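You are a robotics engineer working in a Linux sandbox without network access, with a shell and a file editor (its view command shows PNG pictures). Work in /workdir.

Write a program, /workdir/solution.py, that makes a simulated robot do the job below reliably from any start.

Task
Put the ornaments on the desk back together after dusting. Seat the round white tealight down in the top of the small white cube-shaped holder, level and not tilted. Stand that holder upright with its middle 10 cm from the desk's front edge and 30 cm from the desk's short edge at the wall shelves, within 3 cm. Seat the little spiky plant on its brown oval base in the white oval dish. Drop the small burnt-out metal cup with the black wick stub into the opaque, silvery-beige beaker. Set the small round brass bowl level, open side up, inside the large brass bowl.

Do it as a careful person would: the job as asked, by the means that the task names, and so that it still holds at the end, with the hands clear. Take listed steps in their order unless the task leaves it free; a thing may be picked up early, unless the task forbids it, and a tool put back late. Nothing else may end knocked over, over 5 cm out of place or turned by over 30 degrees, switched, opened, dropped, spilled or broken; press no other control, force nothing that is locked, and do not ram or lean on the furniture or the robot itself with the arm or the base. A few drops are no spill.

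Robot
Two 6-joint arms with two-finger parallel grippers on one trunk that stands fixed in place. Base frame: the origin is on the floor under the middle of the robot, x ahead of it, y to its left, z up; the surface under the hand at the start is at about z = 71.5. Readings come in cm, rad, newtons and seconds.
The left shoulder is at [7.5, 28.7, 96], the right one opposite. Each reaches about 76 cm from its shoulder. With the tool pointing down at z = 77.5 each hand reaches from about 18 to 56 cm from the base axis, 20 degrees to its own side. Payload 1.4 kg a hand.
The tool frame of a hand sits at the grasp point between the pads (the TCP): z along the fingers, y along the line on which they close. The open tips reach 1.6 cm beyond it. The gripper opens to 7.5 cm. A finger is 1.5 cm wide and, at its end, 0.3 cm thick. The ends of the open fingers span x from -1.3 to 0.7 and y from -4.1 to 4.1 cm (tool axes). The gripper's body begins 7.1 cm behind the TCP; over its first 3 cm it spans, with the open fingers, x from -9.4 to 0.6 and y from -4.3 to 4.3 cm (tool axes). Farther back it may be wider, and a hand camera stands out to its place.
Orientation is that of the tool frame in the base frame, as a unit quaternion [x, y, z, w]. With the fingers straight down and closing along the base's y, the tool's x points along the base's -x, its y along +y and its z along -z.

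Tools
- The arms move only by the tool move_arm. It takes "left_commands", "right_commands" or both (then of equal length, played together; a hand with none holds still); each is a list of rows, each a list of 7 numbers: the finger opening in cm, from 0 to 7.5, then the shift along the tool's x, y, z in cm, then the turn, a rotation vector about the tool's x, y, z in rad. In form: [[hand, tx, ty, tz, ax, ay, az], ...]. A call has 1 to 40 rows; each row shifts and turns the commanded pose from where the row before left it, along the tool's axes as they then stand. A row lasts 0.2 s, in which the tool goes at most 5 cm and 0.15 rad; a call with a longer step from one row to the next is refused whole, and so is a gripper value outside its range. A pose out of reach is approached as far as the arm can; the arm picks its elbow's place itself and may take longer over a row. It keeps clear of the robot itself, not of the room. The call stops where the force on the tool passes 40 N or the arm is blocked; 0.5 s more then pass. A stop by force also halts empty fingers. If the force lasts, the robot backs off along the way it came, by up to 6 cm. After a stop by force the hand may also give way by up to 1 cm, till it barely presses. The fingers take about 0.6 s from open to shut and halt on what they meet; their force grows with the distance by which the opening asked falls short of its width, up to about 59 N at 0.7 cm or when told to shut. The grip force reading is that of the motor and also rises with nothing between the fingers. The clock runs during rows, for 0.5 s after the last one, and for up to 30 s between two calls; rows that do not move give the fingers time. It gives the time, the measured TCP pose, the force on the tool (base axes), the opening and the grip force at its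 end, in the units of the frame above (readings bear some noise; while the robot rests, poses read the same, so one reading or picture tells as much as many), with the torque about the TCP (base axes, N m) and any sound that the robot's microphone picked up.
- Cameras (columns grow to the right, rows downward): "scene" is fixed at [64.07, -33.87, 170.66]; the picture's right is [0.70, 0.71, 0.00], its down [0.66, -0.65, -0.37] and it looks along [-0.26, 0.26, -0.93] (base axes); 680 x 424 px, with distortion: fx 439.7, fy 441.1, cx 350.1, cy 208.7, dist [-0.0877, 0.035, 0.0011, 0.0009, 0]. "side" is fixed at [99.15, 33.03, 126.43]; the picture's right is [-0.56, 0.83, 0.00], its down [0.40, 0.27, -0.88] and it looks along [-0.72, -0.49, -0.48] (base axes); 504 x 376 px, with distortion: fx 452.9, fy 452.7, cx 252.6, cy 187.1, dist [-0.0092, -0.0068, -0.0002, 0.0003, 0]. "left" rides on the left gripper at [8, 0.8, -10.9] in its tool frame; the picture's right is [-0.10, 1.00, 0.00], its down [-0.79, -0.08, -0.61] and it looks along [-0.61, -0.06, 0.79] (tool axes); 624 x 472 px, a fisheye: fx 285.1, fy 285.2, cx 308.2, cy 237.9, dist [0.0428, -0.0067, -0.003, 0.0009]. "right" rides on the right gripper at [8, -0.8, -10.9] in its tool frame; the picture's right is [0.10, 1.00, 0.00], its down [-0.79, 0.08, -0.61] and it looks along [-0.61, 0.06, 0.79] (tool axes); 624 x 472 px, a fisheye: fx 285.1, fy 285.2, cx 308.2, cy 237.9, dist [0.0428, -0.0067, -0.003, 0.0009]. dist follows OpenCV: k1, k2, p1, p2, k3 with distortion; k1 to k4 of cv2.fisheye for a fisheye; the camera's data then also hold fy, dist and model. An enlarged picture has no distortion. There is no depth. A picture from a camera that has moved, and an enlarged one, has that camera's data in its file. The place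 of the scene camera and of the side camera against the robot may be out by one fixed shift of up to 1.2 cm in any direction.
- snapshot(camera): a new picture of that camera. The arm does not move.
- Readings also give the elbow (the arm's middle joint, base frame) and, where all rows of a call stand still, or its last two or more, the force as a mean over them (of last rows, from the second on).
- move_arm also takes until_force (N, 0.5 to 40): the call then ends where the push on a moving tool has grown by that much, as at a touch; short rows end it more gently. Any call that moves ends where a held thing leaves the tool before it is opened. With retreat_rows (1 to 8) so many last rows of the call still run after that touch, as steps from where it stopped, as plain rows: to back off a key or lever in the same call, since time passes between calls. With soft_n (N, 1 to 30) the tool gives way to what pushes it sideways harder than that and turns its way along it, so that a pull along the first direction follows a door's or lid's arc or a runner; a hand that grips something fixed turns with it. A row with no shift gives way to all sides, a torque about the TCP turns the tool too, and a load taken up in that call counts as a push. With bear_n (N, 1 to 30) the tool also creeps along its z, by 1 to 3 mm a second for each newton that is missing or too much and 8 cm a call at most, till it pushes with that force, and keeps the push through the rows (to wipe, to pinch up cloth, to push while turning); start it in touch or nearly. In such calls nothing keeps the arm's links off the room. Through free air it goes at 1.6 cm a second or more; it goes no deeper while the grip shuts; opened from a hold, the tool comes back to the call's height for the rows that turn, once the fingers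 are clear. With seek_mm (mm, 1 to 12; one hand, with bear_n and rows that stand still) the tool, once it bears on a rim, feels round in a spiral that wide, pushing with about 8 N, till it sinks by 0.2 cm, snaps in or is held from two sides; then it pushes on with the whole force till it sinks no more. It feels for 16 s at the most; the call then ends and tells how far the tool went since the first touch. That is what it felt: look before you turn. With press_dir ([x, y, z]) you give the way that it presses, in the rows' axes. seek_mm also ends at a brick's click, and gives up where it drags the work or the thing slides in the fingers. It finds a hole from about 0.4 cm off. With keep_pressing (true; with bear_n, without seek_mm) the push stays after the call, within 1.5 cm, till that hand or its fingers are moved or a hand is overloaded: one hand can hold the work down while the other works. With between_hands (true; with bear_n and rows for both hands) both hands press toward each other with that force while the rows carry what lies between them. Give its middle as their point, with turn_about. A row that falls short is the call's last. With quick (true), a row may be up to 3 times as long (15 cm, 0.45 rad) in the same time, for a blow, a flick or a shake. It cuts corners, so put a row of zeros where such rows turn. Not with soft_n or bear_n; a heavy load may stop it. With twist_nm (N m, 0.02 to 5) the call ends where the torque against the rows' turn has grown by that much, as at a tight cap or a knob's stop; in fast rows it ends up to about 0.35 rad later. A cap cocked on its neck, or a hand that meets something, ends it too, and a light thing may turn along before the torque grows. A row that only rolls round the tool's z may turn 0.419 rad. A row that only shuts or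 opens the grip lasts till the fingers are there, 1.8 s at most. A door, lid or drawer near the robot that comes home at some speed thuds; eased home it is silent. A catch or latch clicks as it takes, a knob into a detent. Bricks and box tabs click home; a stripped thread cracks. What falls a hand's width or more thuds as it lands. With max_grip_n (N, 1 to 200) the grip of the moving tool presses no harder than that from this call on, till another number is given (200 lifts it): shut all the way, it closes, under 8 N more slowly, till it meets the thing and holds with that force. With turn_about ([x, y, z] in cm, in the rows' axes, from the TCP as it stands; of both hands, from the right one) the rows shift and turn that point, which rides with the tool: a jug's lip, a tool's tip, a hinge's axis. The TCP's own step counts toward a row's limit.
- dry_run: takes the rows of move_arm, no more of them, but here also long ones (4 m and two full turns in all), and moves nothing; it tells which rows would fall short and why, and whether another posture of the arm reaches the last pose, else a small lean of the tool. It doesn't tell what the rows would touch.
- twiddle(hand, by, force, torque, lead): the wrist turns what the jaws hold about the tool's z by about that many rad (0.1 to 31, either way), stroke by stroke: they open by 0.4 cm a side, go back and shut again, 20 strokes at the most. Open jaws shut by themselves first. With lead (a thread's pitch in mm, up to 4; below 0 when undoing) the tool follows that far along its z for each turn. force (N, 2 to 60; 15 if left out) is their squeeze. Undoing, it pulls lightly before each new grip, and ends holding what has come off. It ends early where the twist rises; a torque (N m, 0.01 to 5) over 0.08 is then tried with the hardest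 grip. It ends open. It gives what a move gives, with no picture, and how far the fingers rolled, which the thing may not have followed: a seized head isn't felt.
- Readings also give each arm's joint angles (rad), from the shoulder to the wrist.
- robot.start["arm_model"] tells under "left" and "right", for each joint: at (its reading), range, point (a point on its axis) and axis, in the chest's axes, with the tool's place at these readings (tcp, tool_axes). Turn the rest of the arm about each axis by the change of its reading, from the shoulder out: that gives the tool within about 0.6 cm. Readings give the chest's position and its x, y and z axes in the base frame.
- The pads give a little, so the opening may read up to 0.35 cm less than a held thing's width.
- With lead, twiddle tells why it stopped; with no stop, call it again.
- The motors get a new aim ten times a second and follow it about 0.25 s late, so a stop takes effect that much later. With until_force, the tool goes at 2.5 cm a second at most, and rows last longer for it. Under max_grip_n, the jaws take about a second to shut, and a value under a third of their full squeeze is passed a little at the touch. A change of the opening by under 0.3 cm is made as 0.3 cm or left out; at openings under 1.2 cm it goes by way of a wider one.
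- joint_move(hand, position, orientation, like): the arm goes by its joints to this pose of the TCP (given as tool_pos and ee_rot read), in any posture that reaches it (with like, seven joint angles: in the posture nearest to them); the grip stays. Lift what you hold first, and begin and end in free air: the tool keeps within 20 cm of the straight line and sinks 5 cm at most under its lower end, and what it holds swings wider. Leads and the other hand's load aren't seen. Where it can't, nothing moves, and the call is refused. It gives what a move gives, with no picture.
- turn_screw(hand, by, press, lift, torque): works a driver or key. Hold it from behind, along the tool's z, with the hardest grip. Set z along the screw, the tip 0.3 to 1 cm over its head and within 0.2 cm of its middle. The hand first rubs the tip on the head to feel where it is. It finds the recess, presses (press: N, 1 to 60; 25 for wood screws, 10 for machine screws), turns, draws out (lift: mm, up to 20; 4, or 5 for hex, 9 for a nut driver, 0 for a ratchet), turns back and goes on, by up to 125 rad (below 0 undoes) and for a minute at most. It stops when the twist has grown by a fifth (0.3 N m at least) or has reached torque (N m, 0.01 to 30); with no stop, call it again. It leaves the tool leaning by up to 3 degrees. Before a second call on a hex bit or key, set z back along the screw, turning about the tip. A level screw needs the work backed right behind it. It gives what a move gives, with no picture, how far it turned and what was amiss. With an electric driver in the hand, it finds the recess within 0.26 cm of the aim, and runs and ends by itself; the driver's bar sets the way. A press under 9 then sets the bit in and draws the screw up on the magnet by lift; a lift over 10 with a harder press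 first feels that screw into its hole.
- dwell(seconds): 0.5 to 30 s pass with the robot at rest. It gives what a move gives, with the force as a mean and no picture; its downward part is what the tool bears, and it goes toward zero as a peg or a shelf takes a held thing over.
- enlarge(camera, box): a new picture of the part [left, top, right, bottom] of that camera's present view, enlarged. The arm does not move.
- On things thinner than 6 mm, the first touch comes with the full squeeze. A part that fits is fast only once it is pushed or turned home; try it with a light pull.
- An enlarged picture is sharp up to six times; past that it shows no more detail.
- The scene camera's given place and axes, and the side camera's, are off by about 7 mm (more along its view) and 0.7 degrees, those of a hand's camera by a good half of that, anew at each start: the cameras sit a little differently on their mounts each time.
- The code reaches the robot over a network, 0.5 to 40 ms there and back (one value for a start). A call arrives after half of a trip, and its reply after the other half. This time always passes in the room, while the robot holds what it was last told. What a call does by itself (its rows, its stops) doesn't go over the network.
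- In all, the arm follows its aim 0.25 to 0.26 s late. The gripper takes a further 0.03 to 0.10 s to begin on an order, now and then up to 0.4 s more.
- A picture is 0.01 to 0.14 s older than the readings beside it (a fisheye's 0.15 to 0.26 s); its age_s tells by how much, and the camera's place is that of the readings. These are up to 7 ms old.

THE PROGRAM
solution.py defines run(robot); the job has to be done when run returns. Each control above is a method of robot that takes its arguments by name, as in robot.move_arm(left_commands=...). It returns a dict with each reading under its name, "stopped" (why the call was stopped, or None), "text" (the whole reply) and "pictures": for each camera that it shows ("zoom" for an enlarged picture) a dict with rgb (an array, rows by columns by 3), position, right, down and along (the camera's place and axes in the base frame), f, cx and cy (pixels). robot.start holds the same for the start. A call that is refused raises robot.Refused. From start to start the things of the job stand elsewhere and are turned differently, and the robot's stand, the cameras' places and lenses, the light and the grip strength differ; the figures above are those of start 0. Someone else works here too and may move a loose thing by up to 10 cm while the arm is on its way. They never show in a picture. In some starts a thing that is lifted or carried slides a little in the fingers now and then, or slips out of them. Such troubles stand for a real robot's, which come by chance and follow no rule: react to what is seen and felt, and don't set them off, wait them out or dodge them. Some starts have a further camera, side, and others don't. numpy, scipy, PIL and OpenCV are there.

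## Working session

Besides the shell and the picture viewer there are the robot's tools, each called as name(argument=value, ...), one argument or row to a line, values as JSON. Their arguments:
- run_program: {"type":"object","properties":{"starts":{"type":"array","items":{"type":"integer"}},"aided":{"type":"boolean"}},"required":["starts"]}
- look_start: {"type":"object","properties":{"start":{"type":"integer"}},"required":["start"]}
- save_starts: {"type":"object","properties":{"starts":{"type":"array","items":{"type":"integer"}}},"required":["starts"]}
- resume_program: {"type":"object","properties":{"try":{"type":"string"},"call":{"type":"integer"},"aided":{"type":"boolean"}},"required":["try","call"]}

Start 0 reads:
t: 0.0
left_tool_pos: [26.16, 8.36, 100.16]
left_ee_rot: [0.0, 1.0, 0.001, 0.004]
left_force: [0.1, 0.7, 0.4]
left_wrist_torque: [0.02, 0.03, 0.02]
left_finger_gap: 7.5
left_finger_force: 0.1
left_joint angles: [0.724, 0.211, 0.0, 1.506, 1.421, 1.576, 0.726]
left_elbow: [11.6, 24.99, 121.81]
right_tool_pos: [28.34, -17.59, 103.26]
right_ee_rot: [0.0, 1.0, 0.004, 0.0]
right_force: [0.1, -0.1, -0.2]
right_wrist_torque: [-0.02, -0.04, 0.02]
right_finger_gap: 7.5
right_finger_force: 0.1
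right_joint angles: [0.431, 0.101, 0.0, 1.51, 1.527, 1.564, 0.431]
right_elbow: [10.2, -27.99, 122.29]
chest position: [-0.01, -0.01, 96.0]
chest axes: [[1.0, -0.0002, 0.0], [0.0002, 1.0, 0.0], [0.0, 0.0, 1.0]]
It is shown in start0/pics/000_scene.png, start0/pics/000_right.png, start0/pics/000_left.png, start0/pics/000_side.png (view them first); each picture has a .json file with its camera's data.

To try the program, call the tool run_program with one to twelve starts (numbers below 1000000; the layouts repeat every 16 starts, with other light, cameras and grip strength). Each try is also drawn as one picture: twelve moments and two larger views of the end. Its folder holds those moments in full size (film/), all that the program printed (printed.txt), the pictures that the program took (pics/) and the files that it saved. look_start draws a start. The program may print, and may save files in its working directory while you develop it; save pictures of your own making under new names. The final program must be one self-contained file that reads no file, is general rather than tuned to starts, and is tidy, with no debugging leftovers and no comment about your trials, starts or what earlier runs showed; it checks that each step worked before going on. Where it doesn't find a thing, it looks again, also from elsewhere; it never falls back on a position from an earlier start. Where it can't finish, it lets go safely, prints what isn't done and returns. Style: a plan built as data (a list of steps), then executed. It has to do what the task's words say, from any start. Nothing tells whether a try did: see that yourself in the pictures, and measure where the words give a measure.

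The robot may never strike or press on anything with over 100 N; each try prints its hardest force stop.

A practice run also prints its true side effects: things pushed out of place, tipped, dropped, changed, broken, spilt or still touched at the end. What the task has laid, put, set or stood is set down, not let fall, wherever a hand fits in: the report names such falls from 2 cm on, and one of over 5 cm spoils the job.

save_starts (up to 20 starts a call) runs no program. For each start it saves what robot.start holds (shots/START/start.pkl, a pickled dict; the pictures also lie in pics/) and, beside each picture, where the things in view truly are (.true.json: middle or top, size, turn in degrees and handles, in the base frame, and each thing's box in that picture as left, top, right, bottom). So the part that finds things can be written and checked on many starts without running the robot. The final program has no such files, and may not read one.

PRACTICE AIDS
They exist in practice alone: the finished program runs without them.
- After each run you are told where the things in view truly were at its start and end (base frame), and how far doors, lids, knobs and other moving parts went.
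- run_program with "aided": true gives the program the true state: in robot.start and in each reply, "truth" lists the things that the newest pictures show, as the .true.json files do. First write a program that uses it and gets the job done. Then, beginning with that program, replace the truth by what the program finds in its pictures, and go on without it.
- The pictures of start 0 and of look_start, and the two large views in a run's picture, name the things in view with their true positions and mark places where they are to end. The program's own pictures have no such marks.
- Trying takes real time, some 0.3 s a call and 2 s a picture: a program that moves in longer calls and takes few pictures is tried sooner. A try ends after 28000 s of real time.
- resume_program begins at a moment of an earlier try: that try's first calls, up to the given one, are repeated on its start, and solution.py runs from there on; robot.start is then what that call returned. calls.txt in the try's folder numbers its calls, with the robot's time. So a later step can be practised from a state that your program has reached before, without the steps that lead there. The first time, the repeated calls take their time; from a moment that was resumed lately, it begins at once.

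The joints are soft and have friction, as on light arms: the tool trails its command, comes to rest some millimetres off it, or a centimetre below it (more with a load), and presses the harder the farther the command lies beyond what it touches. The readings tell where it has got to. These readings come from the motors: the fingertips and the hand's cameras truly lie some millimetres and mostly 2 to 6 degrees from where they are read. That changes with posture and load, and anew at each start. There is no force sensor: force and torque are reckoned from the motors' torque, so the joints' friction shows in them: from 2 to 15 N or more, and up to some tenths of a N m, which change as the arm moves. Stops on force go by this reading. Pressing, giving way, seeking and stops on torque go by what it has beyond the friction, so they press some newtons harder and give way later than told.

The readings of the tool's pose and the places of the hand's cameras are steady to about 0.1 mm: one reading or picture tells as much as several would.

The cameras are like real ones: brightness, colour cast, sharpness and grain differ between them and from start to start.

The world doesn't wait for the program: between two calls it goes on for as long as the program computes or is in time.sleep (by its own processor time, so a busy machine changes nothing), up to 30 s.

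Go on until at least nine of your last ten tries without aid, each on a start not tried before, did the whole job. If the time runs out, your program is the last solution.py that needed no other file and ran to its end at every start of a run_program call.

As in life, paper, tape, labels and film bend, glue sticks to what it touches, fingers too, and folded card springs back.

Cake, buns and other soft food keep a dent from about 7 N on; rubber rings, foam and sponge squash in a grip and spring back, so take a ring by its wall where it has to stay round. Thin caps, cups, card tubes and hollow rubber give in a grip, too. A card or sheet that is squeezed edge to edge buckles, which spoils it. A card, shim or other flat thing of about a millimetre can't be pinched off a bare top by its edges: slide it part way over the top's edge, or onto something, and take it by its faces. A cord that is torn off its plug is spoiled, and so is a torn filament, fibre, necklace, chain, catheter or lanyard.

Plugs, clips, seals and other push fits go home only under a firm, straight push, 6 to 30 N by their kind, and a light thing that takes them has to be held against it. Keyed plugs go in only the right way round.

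```bash
cd /workdir; ls -laR . | head -50; for f in start0/pics/*.json; do echo $f; cat $f; echo; done; nproc; free -g; python3 -c "import cv2, scipy, numpy, sys; print(cv2.__version__, scipy.__version__, numpy.__version__, sys.version)"; pip list 2>/dev/null
```

```text
.:
total 16
drwxr-xr-x  4 agent agent 4096 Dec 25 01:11 .
drwxr-xr-x 22 root  root  4096 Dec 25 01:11 ..
drwxr-xr-x  2 agent agent 4096 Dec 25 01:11 pics
drwxr-xr-x  3 agent agent 4096 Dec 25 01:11 start0

./pics:
total 8
drwxr-xr-x 2 agent agent 4096 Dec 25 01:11 .
drwxr-xr-x 4 agent agent 4096 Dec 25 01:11 ..

./start0:
total 12
drwxr-xr-x 3 agent agent 4096 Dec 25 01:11 .
drwxr-xr-x 4 agent agent 4096 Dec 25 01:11 ..
drwxr-xr-x 2 agent agent 4096 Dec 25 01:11 pics

./start0/pics:
total 1604
drwxr-xr-x 2 agent agent   4096 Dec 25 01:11 .
drwxr-xr-x 3 agent agent   4096 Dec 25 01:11 ..
-rw-r--r-- 1 agent agent    272 Jan  1  1970 000_left.json
-rw-r--r-- 1 agent agent 459216 Jan  1  1970 000_left.png
-rw-r--r-- 1 agent agent    272 Jan  1  1970 000_right.json
-rw-r--r-- 1 agent agent 388953 Jan  1  1970 000_right.png
-rw-r--r-- 1 agent agent    272 Jan  1  1970 000_scene.json
-rw-r--r-- 1 agent agent 476422 Jan  1  1970 000_scene.png
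-rw-r--r-- 1 agent agent    270 Jan  1  1970 000_side.json
-rw-r--r-- 1 agent agent 284575 Jan  1  1970 000_side.png
start0/pics/000_left.json
{"position": [18.19, 9.02, 110.98], "right": [0.0975, 0.9952, 0.0019], "down": [0.7819, -0.0778, 0.6185], "along": [0.6157, -0.0589, -0.7857], "f": 285.1, "cx": 308.2, "cy": 237.9, "fy": 285.2, "dist": [0.0428, -0.0067, -0.003, 0.0009], "model": "fisheye", "age_s": 0.212}
start0/pics/000_right.json
{"position": [20.27, -18.35, 114.22], "right": [-0.0966, 0.9953, 0.0077], "down": [0.7857, 0.0714, 0.6144], "along": [0.6109, 0.0655, -0.7889], "f": 285.1, "cx": 308.2, "cy": 237.9, "fy": 285.2, "dist": [0.0428, -0.0067, -0.003, 0.0009], "model": "fisheye", "age_s": 0.23}
start0/pics/000_scene.json
{"position": [64.07, -33.87, 170.66], "right": [0.7035, 0.7107, 0.0], "down": [0.6616, -0.6549, -0.3653], "along": [-0.2596, 0.257, -0.9309], "f": 439.7, "cx": 350.1, "cy": 208.7, "fy": 441.1, "dist": [-0.0877, 0.035, 0.0011, 0.0009, 0], "model": "radial", "age_s": 0.125}
start0/pics/000_side.json
{"position": [99.15, 33.03, 126.43], "right": [-0.5607, 0.828, 0.0], "down": [0.4, 0.2708, -0.8756], "along": [-0.725, -0.4909, -0.483], "f": 452.9, "cx": 252.6, "cy": 187.1, "fy": 452.7, "dist": [-0.0092, -0.0068, -0.0002, 0.0003, 0], "model": "radial", "age_s": 0.125}
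2
               total        used        free      shared  buff/cache   available
Mem:               3           0           3           0           0           3
Swap:              0           0           0
4.12.0 1.16.1 2.3.5 3.13.15 (main, Aug  5 2026, 12:25:43) [GCC 15.3.0]
```

View /workdir/start0/pics/000_scene.png

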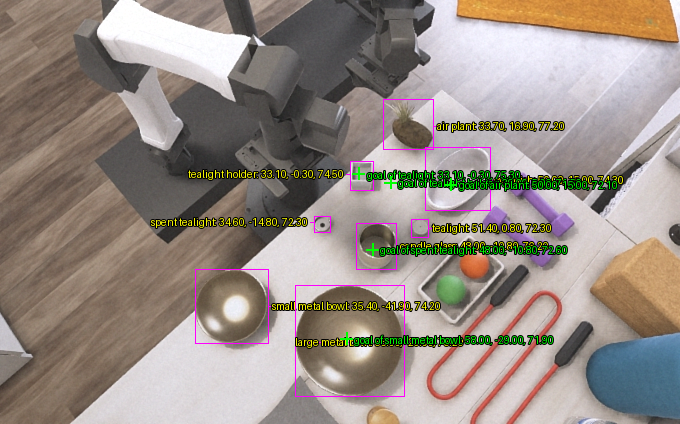

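View /workdir/start0/pics/000_right.png

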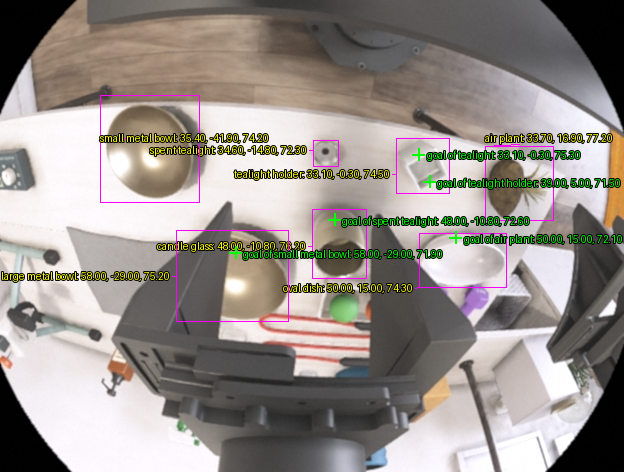

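View /workdir/start0/pics/000_left.png

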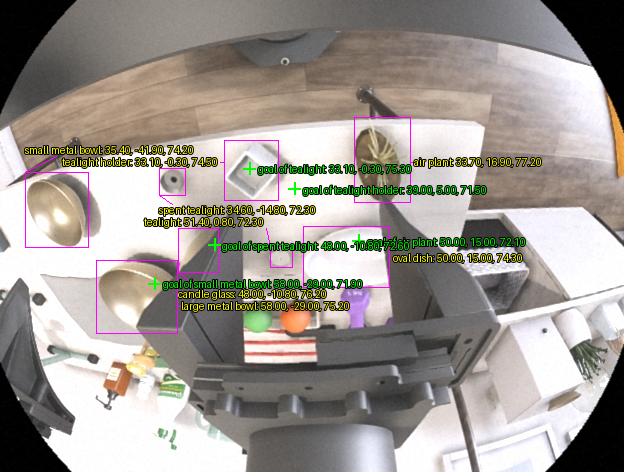

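View /workdir/start0/pics/000_side.png

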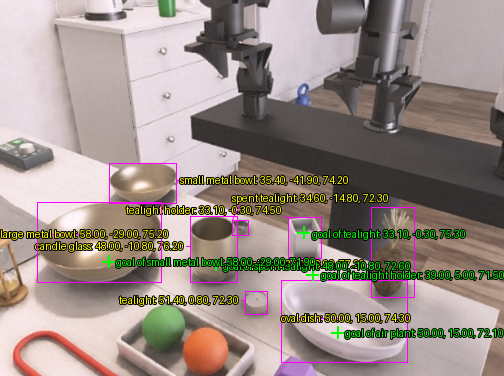

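save_starts(
  starts=[0,1,2,3,4,5,6,7,8,9,10,11,12,13,14,15,16,17,18,19],
)

```text
shots/0: start.pkl, pics/000_scene.true.json, pics/000_right.true.json, pics/000_left.true.json, pics/000_side.true.json
shots/1: start.pkl, pics/000_scene.true.json, pics/000_right.true.json, pics/000_left.true.json, pics/000_side.true.json
shots/2: start.pkl, pics/000_scene.true.json, pics/000_right.true.json, pics/000_left.true.json, pics/000_side.true.json
shots/3: start.pkl, pics/000_scene.true.json, pics/000_right.true.json, pics/000_left.true.json, pics/000_side.true.json
shots/4: start.pkl, pics/000_scene.true.json, pics/000_right.true.json, pics/000_left.true.json, pics/000_side.true.json
shots/5: start.pkl, pics/000_scene.true.json, pics/000_right.true.json, pics/000_left.true.json, pics/000_side.true.json
shots/6: start.pkl, pics/000_scene.true.json, pics/000_right.true.json, pics/000_left.true.json, pics/000_side.true.json
shots/7: start.pkl, pics/000_scene.true.json, pics/000_right.true.json, pics/000_left.true.json, pics/000_side.true.json
shots/8: start.pkl, pics/000_scene.true.json, pics/000_right.true.json, pics/000_left.true.json, pics/000_side.true.json
shots/9: start.pkl, pics/000_scene.true.json, pics/000_right.true.json, pics/000_left.true.json, pics/000_side.true.json
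shots/10: start.pkl, pics/000_scene.true.json, pics/000_right.true.json, pics/000_left.true.json, pics/000_side.true.json
shots/11: start.pkl, pics/000_scene.true.json, pics/000_right.true.json, pics/000_left.true.json, pics/000_side.true.json
shots/12: start.pkl, pics/000_scene.true.json, pics/000_right.true.json, pics/000_left.true.json, pics/000_side.true.json
shots/13: start.pkl, pics/000_scene.true.json, pics/000_right.true.json, pics/000_left.true.json, pics/000_side.true.json
shots/14: start.pkl, pics/000_scene.true.json, pics/000_right.true.json, pics/000_left.true.json, pics/000_side.true.json
shots/15: start.pkl, pics/000_scene.true.json, pics/000_right.true.json, pics/000_left.true.json, pics/000_side.true.json
shots/16: start.pkl, pics/000_scene.true.json, pics/000_right.true.json, pics/000_left.true.json, pics/000_side.true.json
shots/17: start.pkl, pics/000_scene.true.json, pics/000_right.true.json, pics/000_left.true.json, pics/000_side.true.json
shots/18: start.pkl, pics/000_scene.true.json, pics/000_right.true.json, pics/000_left.true.json, pics/000_side.true.json
shots/19: start.pkl, pics/000_scene.true.json, pics/000_right.true.json, pics/000_left.true.json, pics/000_side.true.json
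```

```bash
cd /workdir; ls shots/0 shots/0/pics; cat shots/0/pics/000_scene.true.json; echo; python3 -c "
import pickle
s=pickle.load(open('shots/0/start.pkl','rb'))
for k,v in s.items():
    if k=='pictures':
        for c,p in v.items(): print(c,{a:(b if a!='rgb' else b.shape) for a,b in p.items()})
    else: print(k,repr(v))
"
```

```text
shots/0:
pics
start.pkl

shots/0/pics:
000_left.json
000_left.png
000_left.true.json
000_right.json
000_right.png
000_right.true.json
000_scene.json
000_scene.png
000_scene.true.json
000_side.json
000_side.png
000_side.true.json
{"time_s": 0.0, "things": [{"name": "tealight", "centre": [51.4, 0.8, 72.3], "size": [3.8, 3.8, 1.7], "yaw": 65.0, "tilt": 0, "foot_top_z": [71.5, 73.2], "box": [411, 219, 428, 237]}, {"name": "tealight holder", "top": [33.1, -0.3, 75.3], "size": [3.8, 3.8], "yaw": -137.0}, {"name": "tealight holder", "centre": [33.1, -0.3, 74.5], "size": [5.2, 5.2, 6.0], "yaw": -137.0, "tilt": 0, "foot_top_z": [71.5, 77.5], "box": [350, 161, 373, 190]}, {"name": "desk", "top": [71.5, -40.0, 71.5], "size": [146.0, 82.0], "yaw": -90.0}, {"name": "air plant", "centre": [33.7, 16.9, 77.2], "size": [10.8, 5.8, 11.5], "yaw": -164.0, "tilt": 0, "foot_top_z": [71.5, 83.0], "box": [383, 99, 433, 149]}, {"name": "white dish", "top": [50.0, 15.0, 72.1], "size": [10.0, 5.5], "yaw": -90.0}, {"name": "spent tealight", "centre": [34.6, -14.8, 72.3], "size": [3.8, 3.7, 1.5], "yaw": 110.0, "tilt": 0, "foot_top_z": [71.5, 73.0], "box": [314, 216, 330, 232]}, {"name": "candle glass", "centre": [48.0, -10.8, 76.2], "size": [8.6, 8.4, 9.5], "yaw": 127.0, "tilt": 0, "foot_top_z": [71.5, 81.0], "box": [356, 223, 396, 269]}, {"name": "small metal bowl", "centre": [35.4, -41.9, 74.2], "size": [15.4, 15.0, 5.3], "yaw": -177.0, "tilt": 0, "foot_top_z":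 [71.5, 76.8], "box": [195, 269, 268, 343]}, {"name": "metal bowl", "top": [58.0, -29.0, 71.9], "size": [7.6, 7.6], "yaw": -90.0}, {"name": "oval dish", "centre": [50.0, 15.0, 74.3], "size": [19.7, 10.6, 5.5], "yaw": -90.0, "tilt": 0, "foot_top_z": [71.5, 77.0], "box": [425, 147, 490, 210]}, {"name": "large metal bowl", "centre": [58.0, -29.0, 75.2], "size": [21.6, 21.1, 7.5], "yaw": -90.0, "tilt": 0, "foot_top_z": [71.5, 79.0], "box": [295, 285, 404, 396]}]}
stopped None
text 't: 0.0\nleft_tool_pos: [26.16, 8.36, 100.16]\nleft_ee_rot: [0.0, 1.0, 0.001, 0.004]\nleft_force: [0.1, 0.7, 0.4]\nleft_wrist_torque: [0.02, 0.03, 0.02]\nleft_finger_gap: 7.5\nleft_finger_force: 0.1\nleft_joint angles: [0.724, 0.211, 0.0, 1.506, 1.421, 1.576, 0.726]\nleft_elbow: [11.6, 24.99, 121.81]\nright_tool_pos: [28.34, -17.59, 103.26]\nright_ee_rot: [0.0, 1.0, 0.004, 0.0]\nright_force: [0.1, -0.1, -0.2]\nright_wrist_torque: [-0.02, -0.04, 0.02]\nright_finger_gap: 7.5\nright_finger_force: 0.1\nright_joint angles: [0.431, 0.101, 0.0, 1.51, 1.527, 1.564, 0.431]\nright_elbow: [10.2, -27.99, 122.29]\nchest position: [-0.01, -0.01, 96.0]\nchest axes: [[1.0, -0.0002, 0.0], [0.0002, 1.0, 0.0], [0.0, 0.0, 1.0]]'
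t 0.0
left_tool_pos [26.16, 8.36, 100.16]
left_ee_rot [0.0, 1.0, 0.001, 0.004]
left_force [0.1, 0.7, 0.4]
left_wrist_torque [0.02, 0.03, 0.02]
left_finger_gap 7.5
left_finger_force 0.1
left_joint angles [0.724, 0.211, 0.0, 1.506, 1.421, 1.576, 0.726]
left_elbow [11.6, 24.99, 121.81]
right_tool_pos [28.34, -17.59, 103.26]
right_ee_rot [0.0, 1.0, 0.004, 0.0]
right_force [0.1, -0.1, -0.2]
right_wrist_torque [-0.02, -0.04, 0.02]
right_finger_gap 7.5
right_finger_force 0.1
right_joint angles [0.431, 0.101, 0.0, 1.51, 1.527, 1.564, 0.431]
right_elbow [10.2, -27.99, 122.29]
chest position [-0.01, -0.01, 96.0]
chest axes [[1.0, -0.0002, 0.0], [0.0002, 1.0, 0.0], [0.0, 0.0, 1.0]]
scene {'position': array([ 64.07, -33.87, 170.66]), 'right': array([0.7035, 0.7107, 0.    ]), 'down': array([ 0.6616, -0.6549, -0.3653]), 'along': array([-0.2596,  0.257 , -0.9309]), 'f': 439.7, 'cx': 350.1, 'cy': 208.7, 'fy': 441.1, 'dist': array([-0.0877,  0.035 ,  0.0011,  0.0009,  0.    ]), 'model': 'radial', 'age_s': 0.125, 'rgb': (424, 680, 3)}
right {'position': array([ 20.27, -18.35, 114.22]), 'right': array([-0.0966,  0.9953,  0.0077]), 'down': array([0.7857, 0.0714, 0.6144]), 'along': array([ 0.6109,  0.0655, -0.7889]), 'f': 285.1, 'cx': 308.2, 'cy': 237.9, 'fy': 285.2, 'dist': array([ 0.0428, -0.0067, -0.003 ,  0.0009]), 'model': 'fisheye', 'age_s': 0.23, 'rgb': (472, 624, 3)}
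left {'position': array([ 18.19,   9.02, 110.98]), 'right': array([0.0975, 0.9952, 0.0019]), 'down': array([ 0.7819, -0.0778,  0.6185]), 'along': array([ 0.6157, -0.0589, -0.7857]), 'f': 285.1, 'cx': 308.2, 'cy': 237.9, 'fy': 285.2, 'dist': array([ 0.0428, -0.0067, -0.003 ,  0.0009]), 'model': 'fisheye', 'age_s': 0.212, 'rgb': (472, 624, 3)}
side {'position': array([ 99.15,  33.03, 126.43]), 'right': array([-0.5607,  0.828 ,  0.    ]), 'down': array([ 0.4   ,  0.2708, -0.8756]), 'along': array([-0.725 , -0.4909, -0.483 ]), 'f': 452.9, 'cx': 252.6, 'cy': 187.1, 'fy': 452.7, 'dist': array([-0.0092, -0.0068, -0.0002,  0.0003,  0.    ]), 'model': 'radial', 'age_s': 0.125, 'rgb': (376, 504, 3)}
arm_model {'left': {'at': [0.72501, 0.21049, 0.0, 1.50587, 1.42087, 1.57603, 0.72588], 'range': [[-2.58309, 3.01942], [-1.53589, 2.05949], [0.0, 0.0], [0.03491, 3.05433], [-1.53589, 1.53589], [0.03491, 3.10669], [-2.05949, 2.05949]], 'point': [[6.0, 30.0, -4.09], [7.5, 28.67, 0.0], [7.5, 28.67, 0.0], [11.62, 25.01, 25.82], [30.42, 8.36, 28.2], [33.4, 5.72, 20.82], [30.47, 8.34, 17.27]], 'axis': [[0.0, 0.0, -1.0], [0.6632, 0.7484, 0.0], [0.0, 0.0, 0.0], [0.6632, 0.7484, 0.0], [0.6632, 0.7484, 0.0], [0.7484, -0.6632, 0.0044], [-0.0068, -0.001, 1.0]], 'slides': [False, False, False, False, False, False, False], 'tcp': [26.16, 8.35, 4.14], 'tool_axes': [[-1.0, -0.0007, -0.0068], [-0.0007, 1.0, 0.001], [0.0068, 0.001, -1.0]]}, 'right': {'at': [0.43092, 0.10123, 0.0, 1.50919, 1.52734, 1.56364, 0.4311], 'range': [[-2.58309, 3.01942], [-1.53589, 2.05949], [0.0, 0.0], [0.03491, 3.05433], [-1.53589, 1.53589], [0.03491, 3.10669], [-2.05949, 2.05949]], 'point': [[6.0, -30.0, -4.09], [7.82, -29.16, 0.0], [7.82, -29.16, 0.0], [10.24, -28.05, 26.26], [32.7, -17.72, 31.29], [36.32, -16.06, 23.9], [32.73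, -17.68, 20.36]], 'axis': [[0.0, 0.0, 1.0], [-0.4178, 0.9086, 0.0], [0.0, 0.0, 0.0], [-0.4178, 0.9086, 0.0], [-0.4178, 0.9086, 0.0], [-0.9085, -0.4178, -0.0039], [0.0005, 0.0081, -1.0]], 'slides': [False, False, False, False, False, False, False], 'tcp': [28.34, -17.57, 7.26], 'tool_axes': [[-1.0, 0.0002, -0.0005], [0.0002, 1.0, 0.0081], [0.0005, 0.0081, -1.0]]}}
```

```bash
cd /workdir; cat > tools_truth.py <<'E'
import json,glob,pickle,sys
def truth(s):
    d={}
    for f in sorted(glob.glob(f'shots/{s}/pics/*.true.json')):
        for t in json.load(open(f))['things']:
            k=t['name']+('' if 'centre' in t else '.top')
            d.setdefault(k,t)
    return d
if __name__=='__main__':
  for s in range(20):
    d=truth(s); st=pickle.load(open(f'shots/{s}/start.pkl','rb'))
    print('---',s,list(st['pictures']),st['left_tool_pos'],st['right_tool_pos'],st['pictures']['scene']['position'],st['pictures']['scene']['f'],st['pictures']['scene']['rgb'].shape,st['pictures']['left']['rgb'].shape, st['chest position'])
    for k,t in sorted(d.items()):
        if k.endswith('.top') and k!='desk.top': continue
        print('  ',k.ljust(20),t.get('centre',t.get('top')),t['size'],t['yaw'],t.get('tilt'))
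E
python3 tools_truth.py
python3 -c "
import cv2,numpy as np
for k in range(4):
    ims=[cv2.resize(cv2.imread(f'shots/{s}/pics/000_scene.png'),(680,424)) for s in range(4*k,4*k+4)]
    cv2.imwrite(f'pics/m{k}.png',np.vstack([np.hstack(ims[:2]),np.hstack(ims[2:])]))
"
```

```text
--- 0 ['scene', 'right', 'left', 'side'] [26.16, 8.36, 100.16] [28.34, -17.59, 103.26] [ 64.07 -33.87 170.66] 439.7 (424, 680, 3) (472, 624, 3) [-0.01, -0.01, 96.0]
   air plant            [33.7, 16.9, 77.2] [10.8, 5.8, 11.5] -164.0 0
   candle glass         [48.0, -10.8, 76.2] [8.6, 8.4, 9.5] 127.0 0
   desk.top             [71.5, -40.0, 71.5] [146.0, 82.0] -90.0 None
   large metal bowl     [58.0, -29.0, 75.2] [21.6, 21.1, 7.5] -90.0 0
   oval dish            [50.0, 15.0, 74.3] [19.7, 10.6, 5.5] -90.0 0
   small metal bowl     [35.4, -41.9, 74.2] [15.4, 15.0, 5.3] -177.0 0
   spent tealight       [34.6, -14.8, 72.3] [3.8, 3.7, 1.5] 110.0 0
   tealight             [51.4, 0.8, 72.3] [3.8, 3.8, 1.7] 65.0 0
   tealight holder      [33.1, -0.3, 74.5] [5.2, 5.2, 6.0] -137.0 0
--- 1 ['scene', 'right', 'left', 'side'] [25.99, 8.86, 100.17] [28.22, -17.81, 100.13] [ 74.08  -7.57 169.8 ] 456.3 (424, 680, 3) (472, 624, 3) [-0.01, -0.01, 96.01]
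   air plant            [39.0, 22.5, 77.2] [10.8, 5.8, 11.5] -160.0 0
   candle glass         [55.7, -12.1, 76.2] [8.6, 8.4, 9.5] 172.0 0
   desk.top             [76.5, -40.0, 71.5] [146.0, 82.0] -90.0 None
   large metal bowl     [63.0, -29.0, 75.2] [21.6, 21.1, 7.5] -90.0 0
   oval dish            [54.8, 21.9, 74.3] [19.7, 10.6, 5.5] 71.0 0
   small metal bowl     [39.7, -27.5, 74.2] [15.4, 15.0, 5.3] -180.0 0
   spent tealight       [42.6, -11.4, 72.3] [3.8, 3.7, 1.5] 75.0 0
   tealight             [59.3, -3.3, 72.3] [3.8, 3.8, 1.7] -123.0 0
   tealight holder      [37.7, -1.6, 74.5] [5.2, 5.2, 6.0] 68.0 0
--- 2 ['scene', 'right', 'left', 'side'] [26.02, 8.44, 102.23] [29.14, -16.04, 100.11] [ 47.16   3.58 177.8 ] 534.6 (424, 680, 3) (472, 624, 3) [0.01, 0.0, 95.99]
   air plant            [33.4, 30.6, 77.2] [10.8, 5.8, 11.5] 90.0 0
   candle glass         [54.1, -3.8, 76.2] [8.6, 8.4, 9.5] 7.0 0
   desk.top             [71.5, -35.0, 71.5] [146.0, 82.0] -90.0 None
   large metal bowl     [58.0, -24.0, 75.2] [21.6, 21.1, 7.5] -90.0 0
   oval dish            [51.3, 12.9, 74.3] [19.7, 10.6, 5.5] 92.0 0
   small metal bowl     [36.5, -33.0, 74.2] [15.4, 15.0, 5.3] 6.0 0
   spent tealight       [35.6, -12.5, 72.3] [3.8, 3.7, 1.5] -100.0 0
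   tealight             [42.0, -10.5, 72.3] [3.8, 3.8, 1.7] 64.0 0
   tealight holder      [39.6, -3.7, 74.5] [5.2, 5.2, 6.0] 178.0 0
--- 3 ['scene', 'right', 'left', 'side'] [30.26, 13.81, 100.17] [25.43, -9.55, 103.03] [ 51.7   11.49 171.6 ] 446.5 (424, 680, 3) (472, 624, 3) [0.0, 0.01, 96.0]
   air plant            [36.8, 20.9, 77.2] [10.8, 5.8, 11.5] 154.0 0
   candle glass         [49.9, -3.0, 76.2] [8.6, 8.4, 9.5] -80.0 0
   desk.top             [71.5, -35.0, 71.5] [146.0, 82.0] -90.0 None
   massage ball         [66.0, 7.0, 75.2] [6.3, 6.3, 6.3] -90.0 0
   oval dish            [50.0, 20.0, 74.3] [19.7, 10.6, 5.5] -90.0 0
   small metal bowl     [35.2, -23.5, 74.2] [15.4, 15.0, 5.3] -84.0 0
   spent tealight       [31.1, -11.4, 72.3] [3.8, 3.7, 1.5] -161.0 0
   tealight             [32.1, 4.7, 72.3] [3.8, 3.8, 1.7] -150.0 0
   tealight holder      [37.1, -4.9, 74.5] [5.2, 5.2, 6.0] -97.0 0
--- 4 ['scene', 'right', 'left', 'side'] [27.72, 18.87, 103.3] [26.44, -6.87, 100.13] [ 44.64  11.07 173.23] 431.0 (424, 680, 3) (472, 624, 3) [0.01, -0.02, 95.99]
   air plant            [35.2, 28.4, 77.2] [10.8, 5.8, 11.5] -17.0 0
   candle glass         [50.5, -1.0, 76.2] [8.6, 8.4, 9.5] -87.0 0
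   desk.top             [71.5, -30.0, 71.5] [146.0, 82.0] -90.0 None
   large metal bowl     [57.8, -18.1, 75.2] [21.6, 21.1, 7.5] 178.0 0
   oval dish            [49.6, 29.4, 74.3] [19.7, 10.6, 5.5] -98.0 0
   small metal bowl     [35.6, -18.6, 74.2] [15.4, 15.0, 5.3] -175.0 0
   spent tealight       [37.9, -3.2, 72.3] [3.8, 3.7, 1.5] -2.0 0
   tealight             [53.2, 9.7, 72.3] [3.8, 3.8, 1.7] 179.0 0
   tealight holder      [40.4, 4.1, 74.5] [5.2, 5.2, 6.0] -3.0 0
--- 5 ['scene', 'right', 'left', 'side'] [29.62, 15.15, 100.09] [30.77, -13.29, 100.19] [ 55.22   7.06 170.37] 521.3 (424, 680, 3) (472, 624, 3) [0.01, 0.0, 96.0]
   air plant            [32.0, 30.0, 77.2] [10.8, 5.8, 11.5] 105.0 0
   ball tray            [61.0, 3.0, 73.0] [18.0, 11.0, 3.0] -90.0 0
   candle glass         [44.6, -2.1, 76.2] [8.6, 8.4, 9.5] -37.0 0
   desk.top             [66.5, -35.0, 71.5] [146.0, 82.0] -90.0 None
   dumbbell             [64.0, 20.0, 74.1] [16.8, 5.8, 5.2] 5.0 0
   large metal bowl     [53.0, -24.0, 75.2] [21.6, 21.1, 7.5] -90.0 0
   massage ball         [61.0, 7.0, 75.2] [6.3, 6.3, 6.3] -90.0 0
   oval dish            [44.4, 25.0, 74.3] [19.7, 10.6, 5.5] -80.0 0
   small metal bowl     [33.5, -30.5, 74.2] [15.4, 15.0, 5.3] 89.0 0
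   spent tealight       [31.8, -9.5, 72.3] [3.8, 3.7, 1.5] -116.0 0
   tealight             [46.3, 10.5, 72.3] [3.8, 3.8, 1.7] 78.0 0
   tealight holder      [33.5, -1.5, 74.5] [5.2, 5.2, 6.0] -16.0 0
--- 6 ['scene', 'right', 'left', 'side'] [30.54, 13.62, 100.14] [29.82, -14.92, 100.18] [ 68.11  -3.59 203.44] 534.6 (424, 680, 3) (472, 624, 3) [0.0, -0.02, 96.0]
   air plant            [29.3, 23.0, 77.2] [10.8, 5.8, 11.5] -104.0 0
   ball tray            [61.0, 3.0, 73.0] [18.0, 11.0, 3.0] -90.0 0
   candle glass         [43.0, -7.1, 76.2] [8.6, 8.4, 9.5] -170.0 0
   dumbbell             [64.0, 20.0, 74.1] [16.8, 5.8, 5.2] 5.0 0
   large metal bowl     [53.0, -24.0, 75.2] [21.6, 21.1, 7.5] -90.0 0
   massage ball         [61.0, 7.0, 75.2] [6.3, 6.3, 6.3] -90.0 0
   oval dish            [43.9, 27.8, 74.3] [19.7, 10.6, 5.5] 87.0 0
   small metal bowl     [30.2, -30.1, 74.2] [15.4, 15.0, 5.3] 86.0 0
   spent tealight       [34.3, -8.9, 72.3] [3.8, 3.7, 1.5] 109.0 0
   tealight             [42.6, 4.3, 72.3] [3.8, 3.8, 1.7] -41.0 0
   tealight holder      [28.7, -1.8, 74.5] [5.2, 5.2, 6.0] 63.0 0
--- 7 ['scene', 'right', 'left', 'side'] [30.46, 13.82, 100.11] [25.94, -8.82, 100.18] [ 73.23 -17.48 208.22] 534.6 (424, 680, 3) (472, 624, 3) [-0.03, -0.01, 96.02]
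   air plant            [35.5, 34.0, 77.2] [10.8, 5.8, 11.5] -152.0 0
   candle glass         [48.0, -3.3, 76.2] [8.6, 8.4, 9.5] -128.0 0
   desk.top             [71.5, -35.0, 71.5] [146.0, 82.0] -90.0 None
   large metal bowl     [58.0, -24.0, 75.2] [21.6, 21.1, 7.5] -90.0 0
   massage ball         [66.0, 7.0, 75.2] [6.3, 6.3, 6.3] -90.0 0
   oval dish            [50.0, 20.0, 74.3] [19.7, 10.6, 5.5] -90.0 0
   small metal bowl     [36.4, -30.9, 74.2] [15.4, 15.0, 5.3] -162.0 0
   spent tealight       [31.9, -10.0, 72.3] [3.8, 3.7, 1.5] -108.0 0
   tealight             [53.8, 6.3, 72.3] [3.8, 3.8, 1.7] 7.0 0
   tealight holder      [31.7, 10.6, 74.5] [5.2, 5.2, 6.0] -52.0 0
--- 8 ['scene', 'right', 'left', 'side'] [28.38, 17.34, 100.11] [26.57, -5.58, 100.16] [ 47.75 -19.9  170.76] 396.8 (424, 680, 3) (472, 624, 3) [0.01, -0.02, 95.99]
   air plant            [38.9, 29.3, 77.2] [10.8, 5.8, 11.5] -1.0 0
   candle glass         [55.4, -0.3, 76.2] [8.6, 8.4, 9.5] 33.0 0
   desk.top             [76.5, -30.0, 71.5] [146.0, 82.0] -90.0 None
   oval dish            [51.7, 31.5, 74.3] [19.7, 10.6, 5.5] -95.0 0
   small metal bowl     [40.1, -24.3, 74.2] [15.4, 15.0, 5.3] -87.0 0
   spent tealight       [38.3, -7.7, 72.3] [3.8, 3.7, 1.5] -14.0 0
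   tealight             [56.2, 16.5, 72.3] [3.8, 3.8, 1.7] -69.0 0
   tealight holder      [43.9, 3.5, 74.5] [5.2, 5.2, 6.0] -22.0 0
--- 9 ['scene', 'right', 'left', 'side'] [26.49, 6.93, 100.17] [28.43, -17.49, 100.15] [ 61.76 -20.64 169.81] 407.6 (424, 680, 3) (472, 624, 3) [0.01, 0.02, 95.97]
   air plant            [36.0, 14.5, 77.2] [10.8, 5.8, 11.5] 36.0 0
   candle glass         [52.7, -7.9, 76.2] [8.6, 8.4, 9.5] 129.0 0
   desk.top             [71.5, -40.0, 71.5] [146.0, 82.0] -90.0 None
   large metal bowl     [58.0, -29.0, 75.2] [21.6, 21.1, 7.5] -90.0 0
   oval dish            [51.3, 21.8, 74.3] [19.7, 10.6, 5.5] -90.0 0
   small metal bowl     [36.2, -30.2, 74.2] [15.4, 15.0, 5.3] -161.0 0
   spent tealight       [31.0, -15.6, 72.3] [3.8, 3.7, 1.5] -149.0 0
   tealight             [36.0, 4.9, 72.3] [3.8, 3.8, 1.7] 128.0 0
   tealight holder      [34.5, -6.8, 74.5] [5.2, 5.2, 6.0] 98.0 0
--- 10 ['scene', 'right', 'left', 'side'] [31.26, 11.91, 100.22] [30.19, -15.13, 100.43] [ 63.59  15.46 169.31] 437.2 (424, 680, 3) (472, 624, 3) [-0.01, 0.01, 95.99]
   air plant            [32.9, 29.2, 77.2] [10.8, 5.8, 11.5] -110.0 0
   candle glass         [48.3, -1.7, 76.2] [8.6, 8.4, 9.5] 94.0 0
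   desk.top             [71.5, -35.0, 71.5] [146.0, 82.0] -90.0 None
   large metal bowl     [58.0, -24.0, 75.2] [21.6, 21.1, 7.5] -90.0 0
   massage ball         [66.0, 7.0, 75.2] [6.3, 6.3, 6.3] -90.0 0
   oval dish            [50.1, 28.4, 74.3] [19.7, 10.6, 5.5] -107.0 0
   small metal bowl     [36.0, -34.4, 74.2] [15.4, 15.0, 5.3] 86.0 0
   spent tealight       [39.2, -14.0, 72.3] [3.8, 3.7, 1.5] -150.0 0
   tealight             [36.7, 9.3, 72.3] [3.8, 3.8, 1.7] 54.0 0
   tealight holder      [31.5, -11.9, 74.5] [5.2, 5.2, 6.0] -174.0 0
--- 11 ['scene', 'right', 'left', 'side'] [26.02, 46.21, 99.91] [29.75, -14.53, 100.12] [ 45.15  15.32 180.97] 498.6 (424, 680, 3) (472, 624, 3) [-0.0, 0.02, 96.02]
   air plant            [38.1, 30.1, 77.2] [10.8, 5.8, 11.5] -115.0 0
   candle glass         [50.1, -4.0, 76.2] [8.6, 8.4, 9.5] 91.0 0
   desk.top             [76.5, -35.0, 71.5] [146.0, 82.0] -90.0 None
   large metal bowl     [63.0, -24.0, 75.2] [21.6, 21.1, 7.5] -90.0 0
   small metal bowl     [42.5, -24.0, 74.2] [15.4, 15.0, 5.3] -90.0 0
   spent tealight       [36.1, -9.3, 72.3] [3.8, 3.7, 1.5] 79.0 0
   tealight             [37.7, 6.6, 72.3] [3.8, 3.8, 1.7] 36.0 0
   tealight holder      [39.4, -0.9, 74.5] [5.2, 5.2, 6.0] 63.0 0
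--- 12 ['scene', 'right', 'left', 'side'] [27.66, 44.39, 99.96] [29.25, -15.8, 100.11] [ 51.88  21.15 215.5 ] 534.6 (424, 680, 3) (472, 624, 3) [0.0, 0.0, 96.01]
   air plant            [34.8, 19.1, 77.2] [10.8, 5.8, 11.5] -78.0 0
   candle glass         [52.5, -2.9, 76.2] [8.6, 8.4, 9.5] 87.0 0
   desk.top             [71.5, -40.0, 71.5] [146.0, 82.0] -90.0 None
   large metal bowl     [58.0, -29.0, 75.2] [21.6, 21.1, 7.5] -90.0 0
   oval dish            [51.3, 23.1, 74.3] [19.7, 10.6, 5.5] 97.0 0
   small metal bowl     [37.5, -29.0, 74.2] [15.4, 15.0, 5.3] -90.0 0
   spent tealight       [30.9, -15.6, 72.3] [3.8, 3.7, 1.5] 164.0 0
   tealight             [36.4, 7.8, 72.3] [3.8, 3.8, 1.7] -77.0 0
   tealight holder      [39.5, -7.9, 74.5] [5.2, 5.2, 6.0] 143.0 0
--- 13 ['scene', 'right', 'left', 'side'] [29.53, 15.61, 100.16] [30.91, -12.32, 100.15] [ 70.3   -7.38 173.81] 494.5 (424, 680, 3) (472, 624, 3) [-0.02, 0.01, 95.99]
   air plant            [42.0, 27.2, 77.2] [10.8, 5.8, 11.5] -141.0 0
   candle glass         [56.1, 1.0, 76.2] [8.6, 8.4, 9.5] -76.0 0
   desk.top             [76.5, -35.0, 71.5] [146.0, 82.0] -90.0 None
   large metal bowl     [63.0, -24.0, 75.2] [21.6, 21.1, 7.5] -90.0 0
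   oval dish            [55.0, 20.0, 74.3] [19.7, 10.6, 5.5] -90.0 0
   small metal bowl     [42.5, -24.0, 74.2] [15.4, 15.0, 5.3] -90.0 0
   spent tealight       [36.6, -3.3, 72.3] [3.8, 3.7, 1.5] -5.0 0
   tealight             [43.8, -4.3, 72.3] [3.8, 3.8, 1.7] 103.0 0
   tealight holder      [37.3, 6.5, 74.5] [5.2, 5.2, 6.0] 90.0 0
--- 14 ['scene', 'right', 'left', 'side'] [25.43, 10.05, 102.57] [30.53, -13.21, 100.14] [ 39.4   -5.77 175.18] 331.1 (424, 680, 3) (472, 624, 3) [0.02, 0.01, 96.01]
   air plant            [32.3, 32.0, 77.2] [10.8, 5.8, 11.5] 135.0 0
   ball tray            [61.0, 3.0, 73.0] [18.0, 11.0, 3.0] -90.0 0
   candle glass         [39.7, -5.2, 76.2] [8.6, 8.4, 9.5] 92.0 0
   desk.top             [66.5, -35.0, 71.5] [146.0, 82.0] -90.0 None
   large metal bowl     [53.0, -24.0, 75.2] [21.6, 21.1, 7.5] -90.0 0
   massage ball         [61.0, -1.0, 75.2] [6.3, 6.3, 6.3] -90.0 0
   oval dish            [45.0, 20.0, 74.3] [19.7, 10.6, 5.5] -90.0 0
   small metal bowl     [29.6, -33.0, 74.2] [15.4, 15.0, 5.3] -89.0 0
   spent tealight       [28.4, -11.5, 72.3] [3.8, 3.7, 1.5] 2.0 0
   tealight             [31.0, 6.5, 72.3] [3.8, 3.8, 1.7] 2.0 0
   tealight holder      [29.9, -2.8, 74.5] [5.2, 5.2, 6.0] 62.0 0
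--- 15 ['scene', 'right', 'left', 'side'] [29.51, 15.35, 100.21] [30.43, -13.28, 100.18] [ 69.48  -7.55 171.28] 447.7 (424, 680, 3) (472, 624, 3) [0.0, -0.01, 95.99]
   air plant            [38.9, 28.7, 77.2] [10.8, 5.8, 11.5] 53.0 0
   candle glass         [54.7, -4.7, 76.2] [8.6, 8.4, 9.5] 109.0 0
   desk.top             [76.5, -35.0, 71.5] [146.0, 82.0] -90.0 None
   large metal bowl     [63.0, -24.0, 75.2] [21.6, 21.1, 7.5] -90.0 0
   oval dish            [55.9, 14.2, 74.3] [19.7, 10.6, 5.5] 93.0 0
   small metal bowl     [41.8, -22.0, 74.2] [15.4, 15.0, 5.3] -75.0 0
   spent tealight       [45.4, -7.4, 72.3] [3.8, 3.7, 1.5] 14.0 0
   tealight             [43.0, 12.4, 72.3] [3.8, 3.8, 1.7] -98.0 0
   tealight holder      [41.8, 1.8, 74.5] [5.2, 5.2, 6.0] 22.0 0
--- 16 ['scene', 'right', 'left', 'side'] [28.52, 42.94, 99.97] [29.37, -15.71, 100.14] [ 74.7   -1.31 177.69] 534.6 (424, 680, 3) (472, 624, 3) [0.01, 0.0, 96.01]
   air plant            [33.7, 16.9, 77.2] [10.8, 5.8, 11.5] -164.0 0
   candle glass         [48.0, -10.8, 76.2] [8.6, 8.4, 9.5] 127.0 0
   desk.top             [71.5, -40.0, 71.5] [146.0, 82.0] -90.0 None
   large metal bowl     [58.0, -29.0, 75.2] [21.6, 21.1, 7.5] -90.0 0
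   oval dish            [50.0, 15.0, 74.3] [19.7, 10.6, 5.5] -90.0 0
   small metal bowl     [35.4, -41.9, 74.2] [15.4, 15.0, 5.3] -177.0 0
   spent tealight       [34.6, -14.8, 72.3] [3.8, 3.7, 1.5] 110.0 0
   tealight             [51.4, 0.8, 72.3] [3.8, 3.8, 1.7] 65.0 0
   tealight holder      [33.1, -0.3, 74.5] [5.2, 5.2, 6.0] -137.0 0
--- 17 ['scene', 'right', 'left', 'side'] [25.54, 9.34, 100.17] [29.17, -16.33, 100.15] [ 56.15   8.36 174.52] 524.5 (424, 680, 3) (472, 624, 3) [-0.01, -0.0, 96.0]
   air plant            [39.0, 22.5, 77.2] [10.8, 5.8, 11.5] -160.0 0
   candle glass         [55.7, -12.1, 76.2] [8.6, 8.4, 9.5] 172.0 0
   desk.top             [76.5, -40.0, 71.5] [146.0, 82.0] -90.0 None
   large metal bowl     [63.0, -29.0, 75.2] [21.6, 21.1, 7.5] -90.0 0
   oval dish            [54.8, 21.9, 74.3] [19.7, 10.6, 5.5] 71.0 0
   small metal bowl     [39.7, -27.5, 74.2] [15.4, 15.0, 5.3] -180.0 0
   spent tealight       [42.6, -11.4, 72.3] [3.8, 3.7, 1.5] 75.0 0
   tealight             [59.3, -3.3, 72.3] [3.8, 3.8, 1.7] -123.0 0
   tealight holder      [37.7, -1.6, 74.5] [5.2, 5.2, 6.0] 68.0 0
--- 18 ['scene', 'right', 'left', 'side'] [31.06, 12.15, 100.2] [30.13, -15.07, 100.45] [ 51.31   4.12 177.08] 534.6 (424, 680, 3) (472, 624, 3) [-0.01, -0.0, 96.0]
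   air plant            [33.4, 30.6, 77.2] [10.8, 5.8, 11.5] 90.0 0
   candle glass         [54.1, -3.8, 76.2] [8.6, 8.4, 9.5] 7.0 0
   desk.top             [71.5, -35.0, 71.5] [146.0, 82.0] -90.0 None
   large metal bowl     [58.0, -24.0, 75.2] [21.6, 21.1, 7.5] -90.0 0
   massage ball         [66.0, 7.0, 75.2] [6.3, 6.3, 6.3] -90.0 0
   oval dish            [51.3, 12.9, 74.3] [19.7, 10.6, 5.5] 92.0 0
   small metal bowl     [36.5, -33.0, 74.2] [15.4, 15.0, 5.3] 6.0 0
   spent tealight       [35.6, -12.5, 72.3] [3.8, 3.7, 1.5] -100.0 0
   tealight             [42.0, -10.5, 72.3] [3.8, 3.8, 1.7] 64.0 0
   tealight holder      [39.6, -3.7, 74.5] [5.2, 5.2, 6.0] 178.0 0
--- 19 ['scene', 'right', 'left', 'side'] [29.96, 14.43, 100.17] [30.18, -13.9, 100.12] [ 61.24   5.74 169.77] 478.5 (424, 680, 3) (472, 624, 3) [-0.01, -0.0, 96.0]
   air plant            [36.8, 20.9, 77.2] [10.8, 5.8, 11.5] 154.0 0
   candle glass         [49.9, -3.0, 76.2] [8.6, 8.4, 9.5] -80.0 0
   desk.top             [71.5, -35.0, 71.5] [146.0, 82.0] -90.0 None
   large metal bowl     [58.0, -24.0, 75.2] [21.6, 21.1, 7.5] -90.0 0
   massage ball         [66.0, 7.0, 75.2] [6.3, 6.3, 6.3] -90.0 0
   oval dish            [50.0, 20.0, 74.3] [19.7, 10.6, 5.5] -90.0 0
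   small metal bowl     [35.2, -23.5, 74.2] [15.4, 15.0, 5.3] -84.0 0
   spent tealight       [31.1, -11.4, 72.3] [3.8, 3.7, 1.5] -161.0 0
   tealight             [32.1, 4.7, 72.3] [3.8, 3.8, 1.7] -150.0 0
   tealight holder      [37.1, -4.9, 74.5] [5.2, 5.2, 6.0] -97.0 0
```

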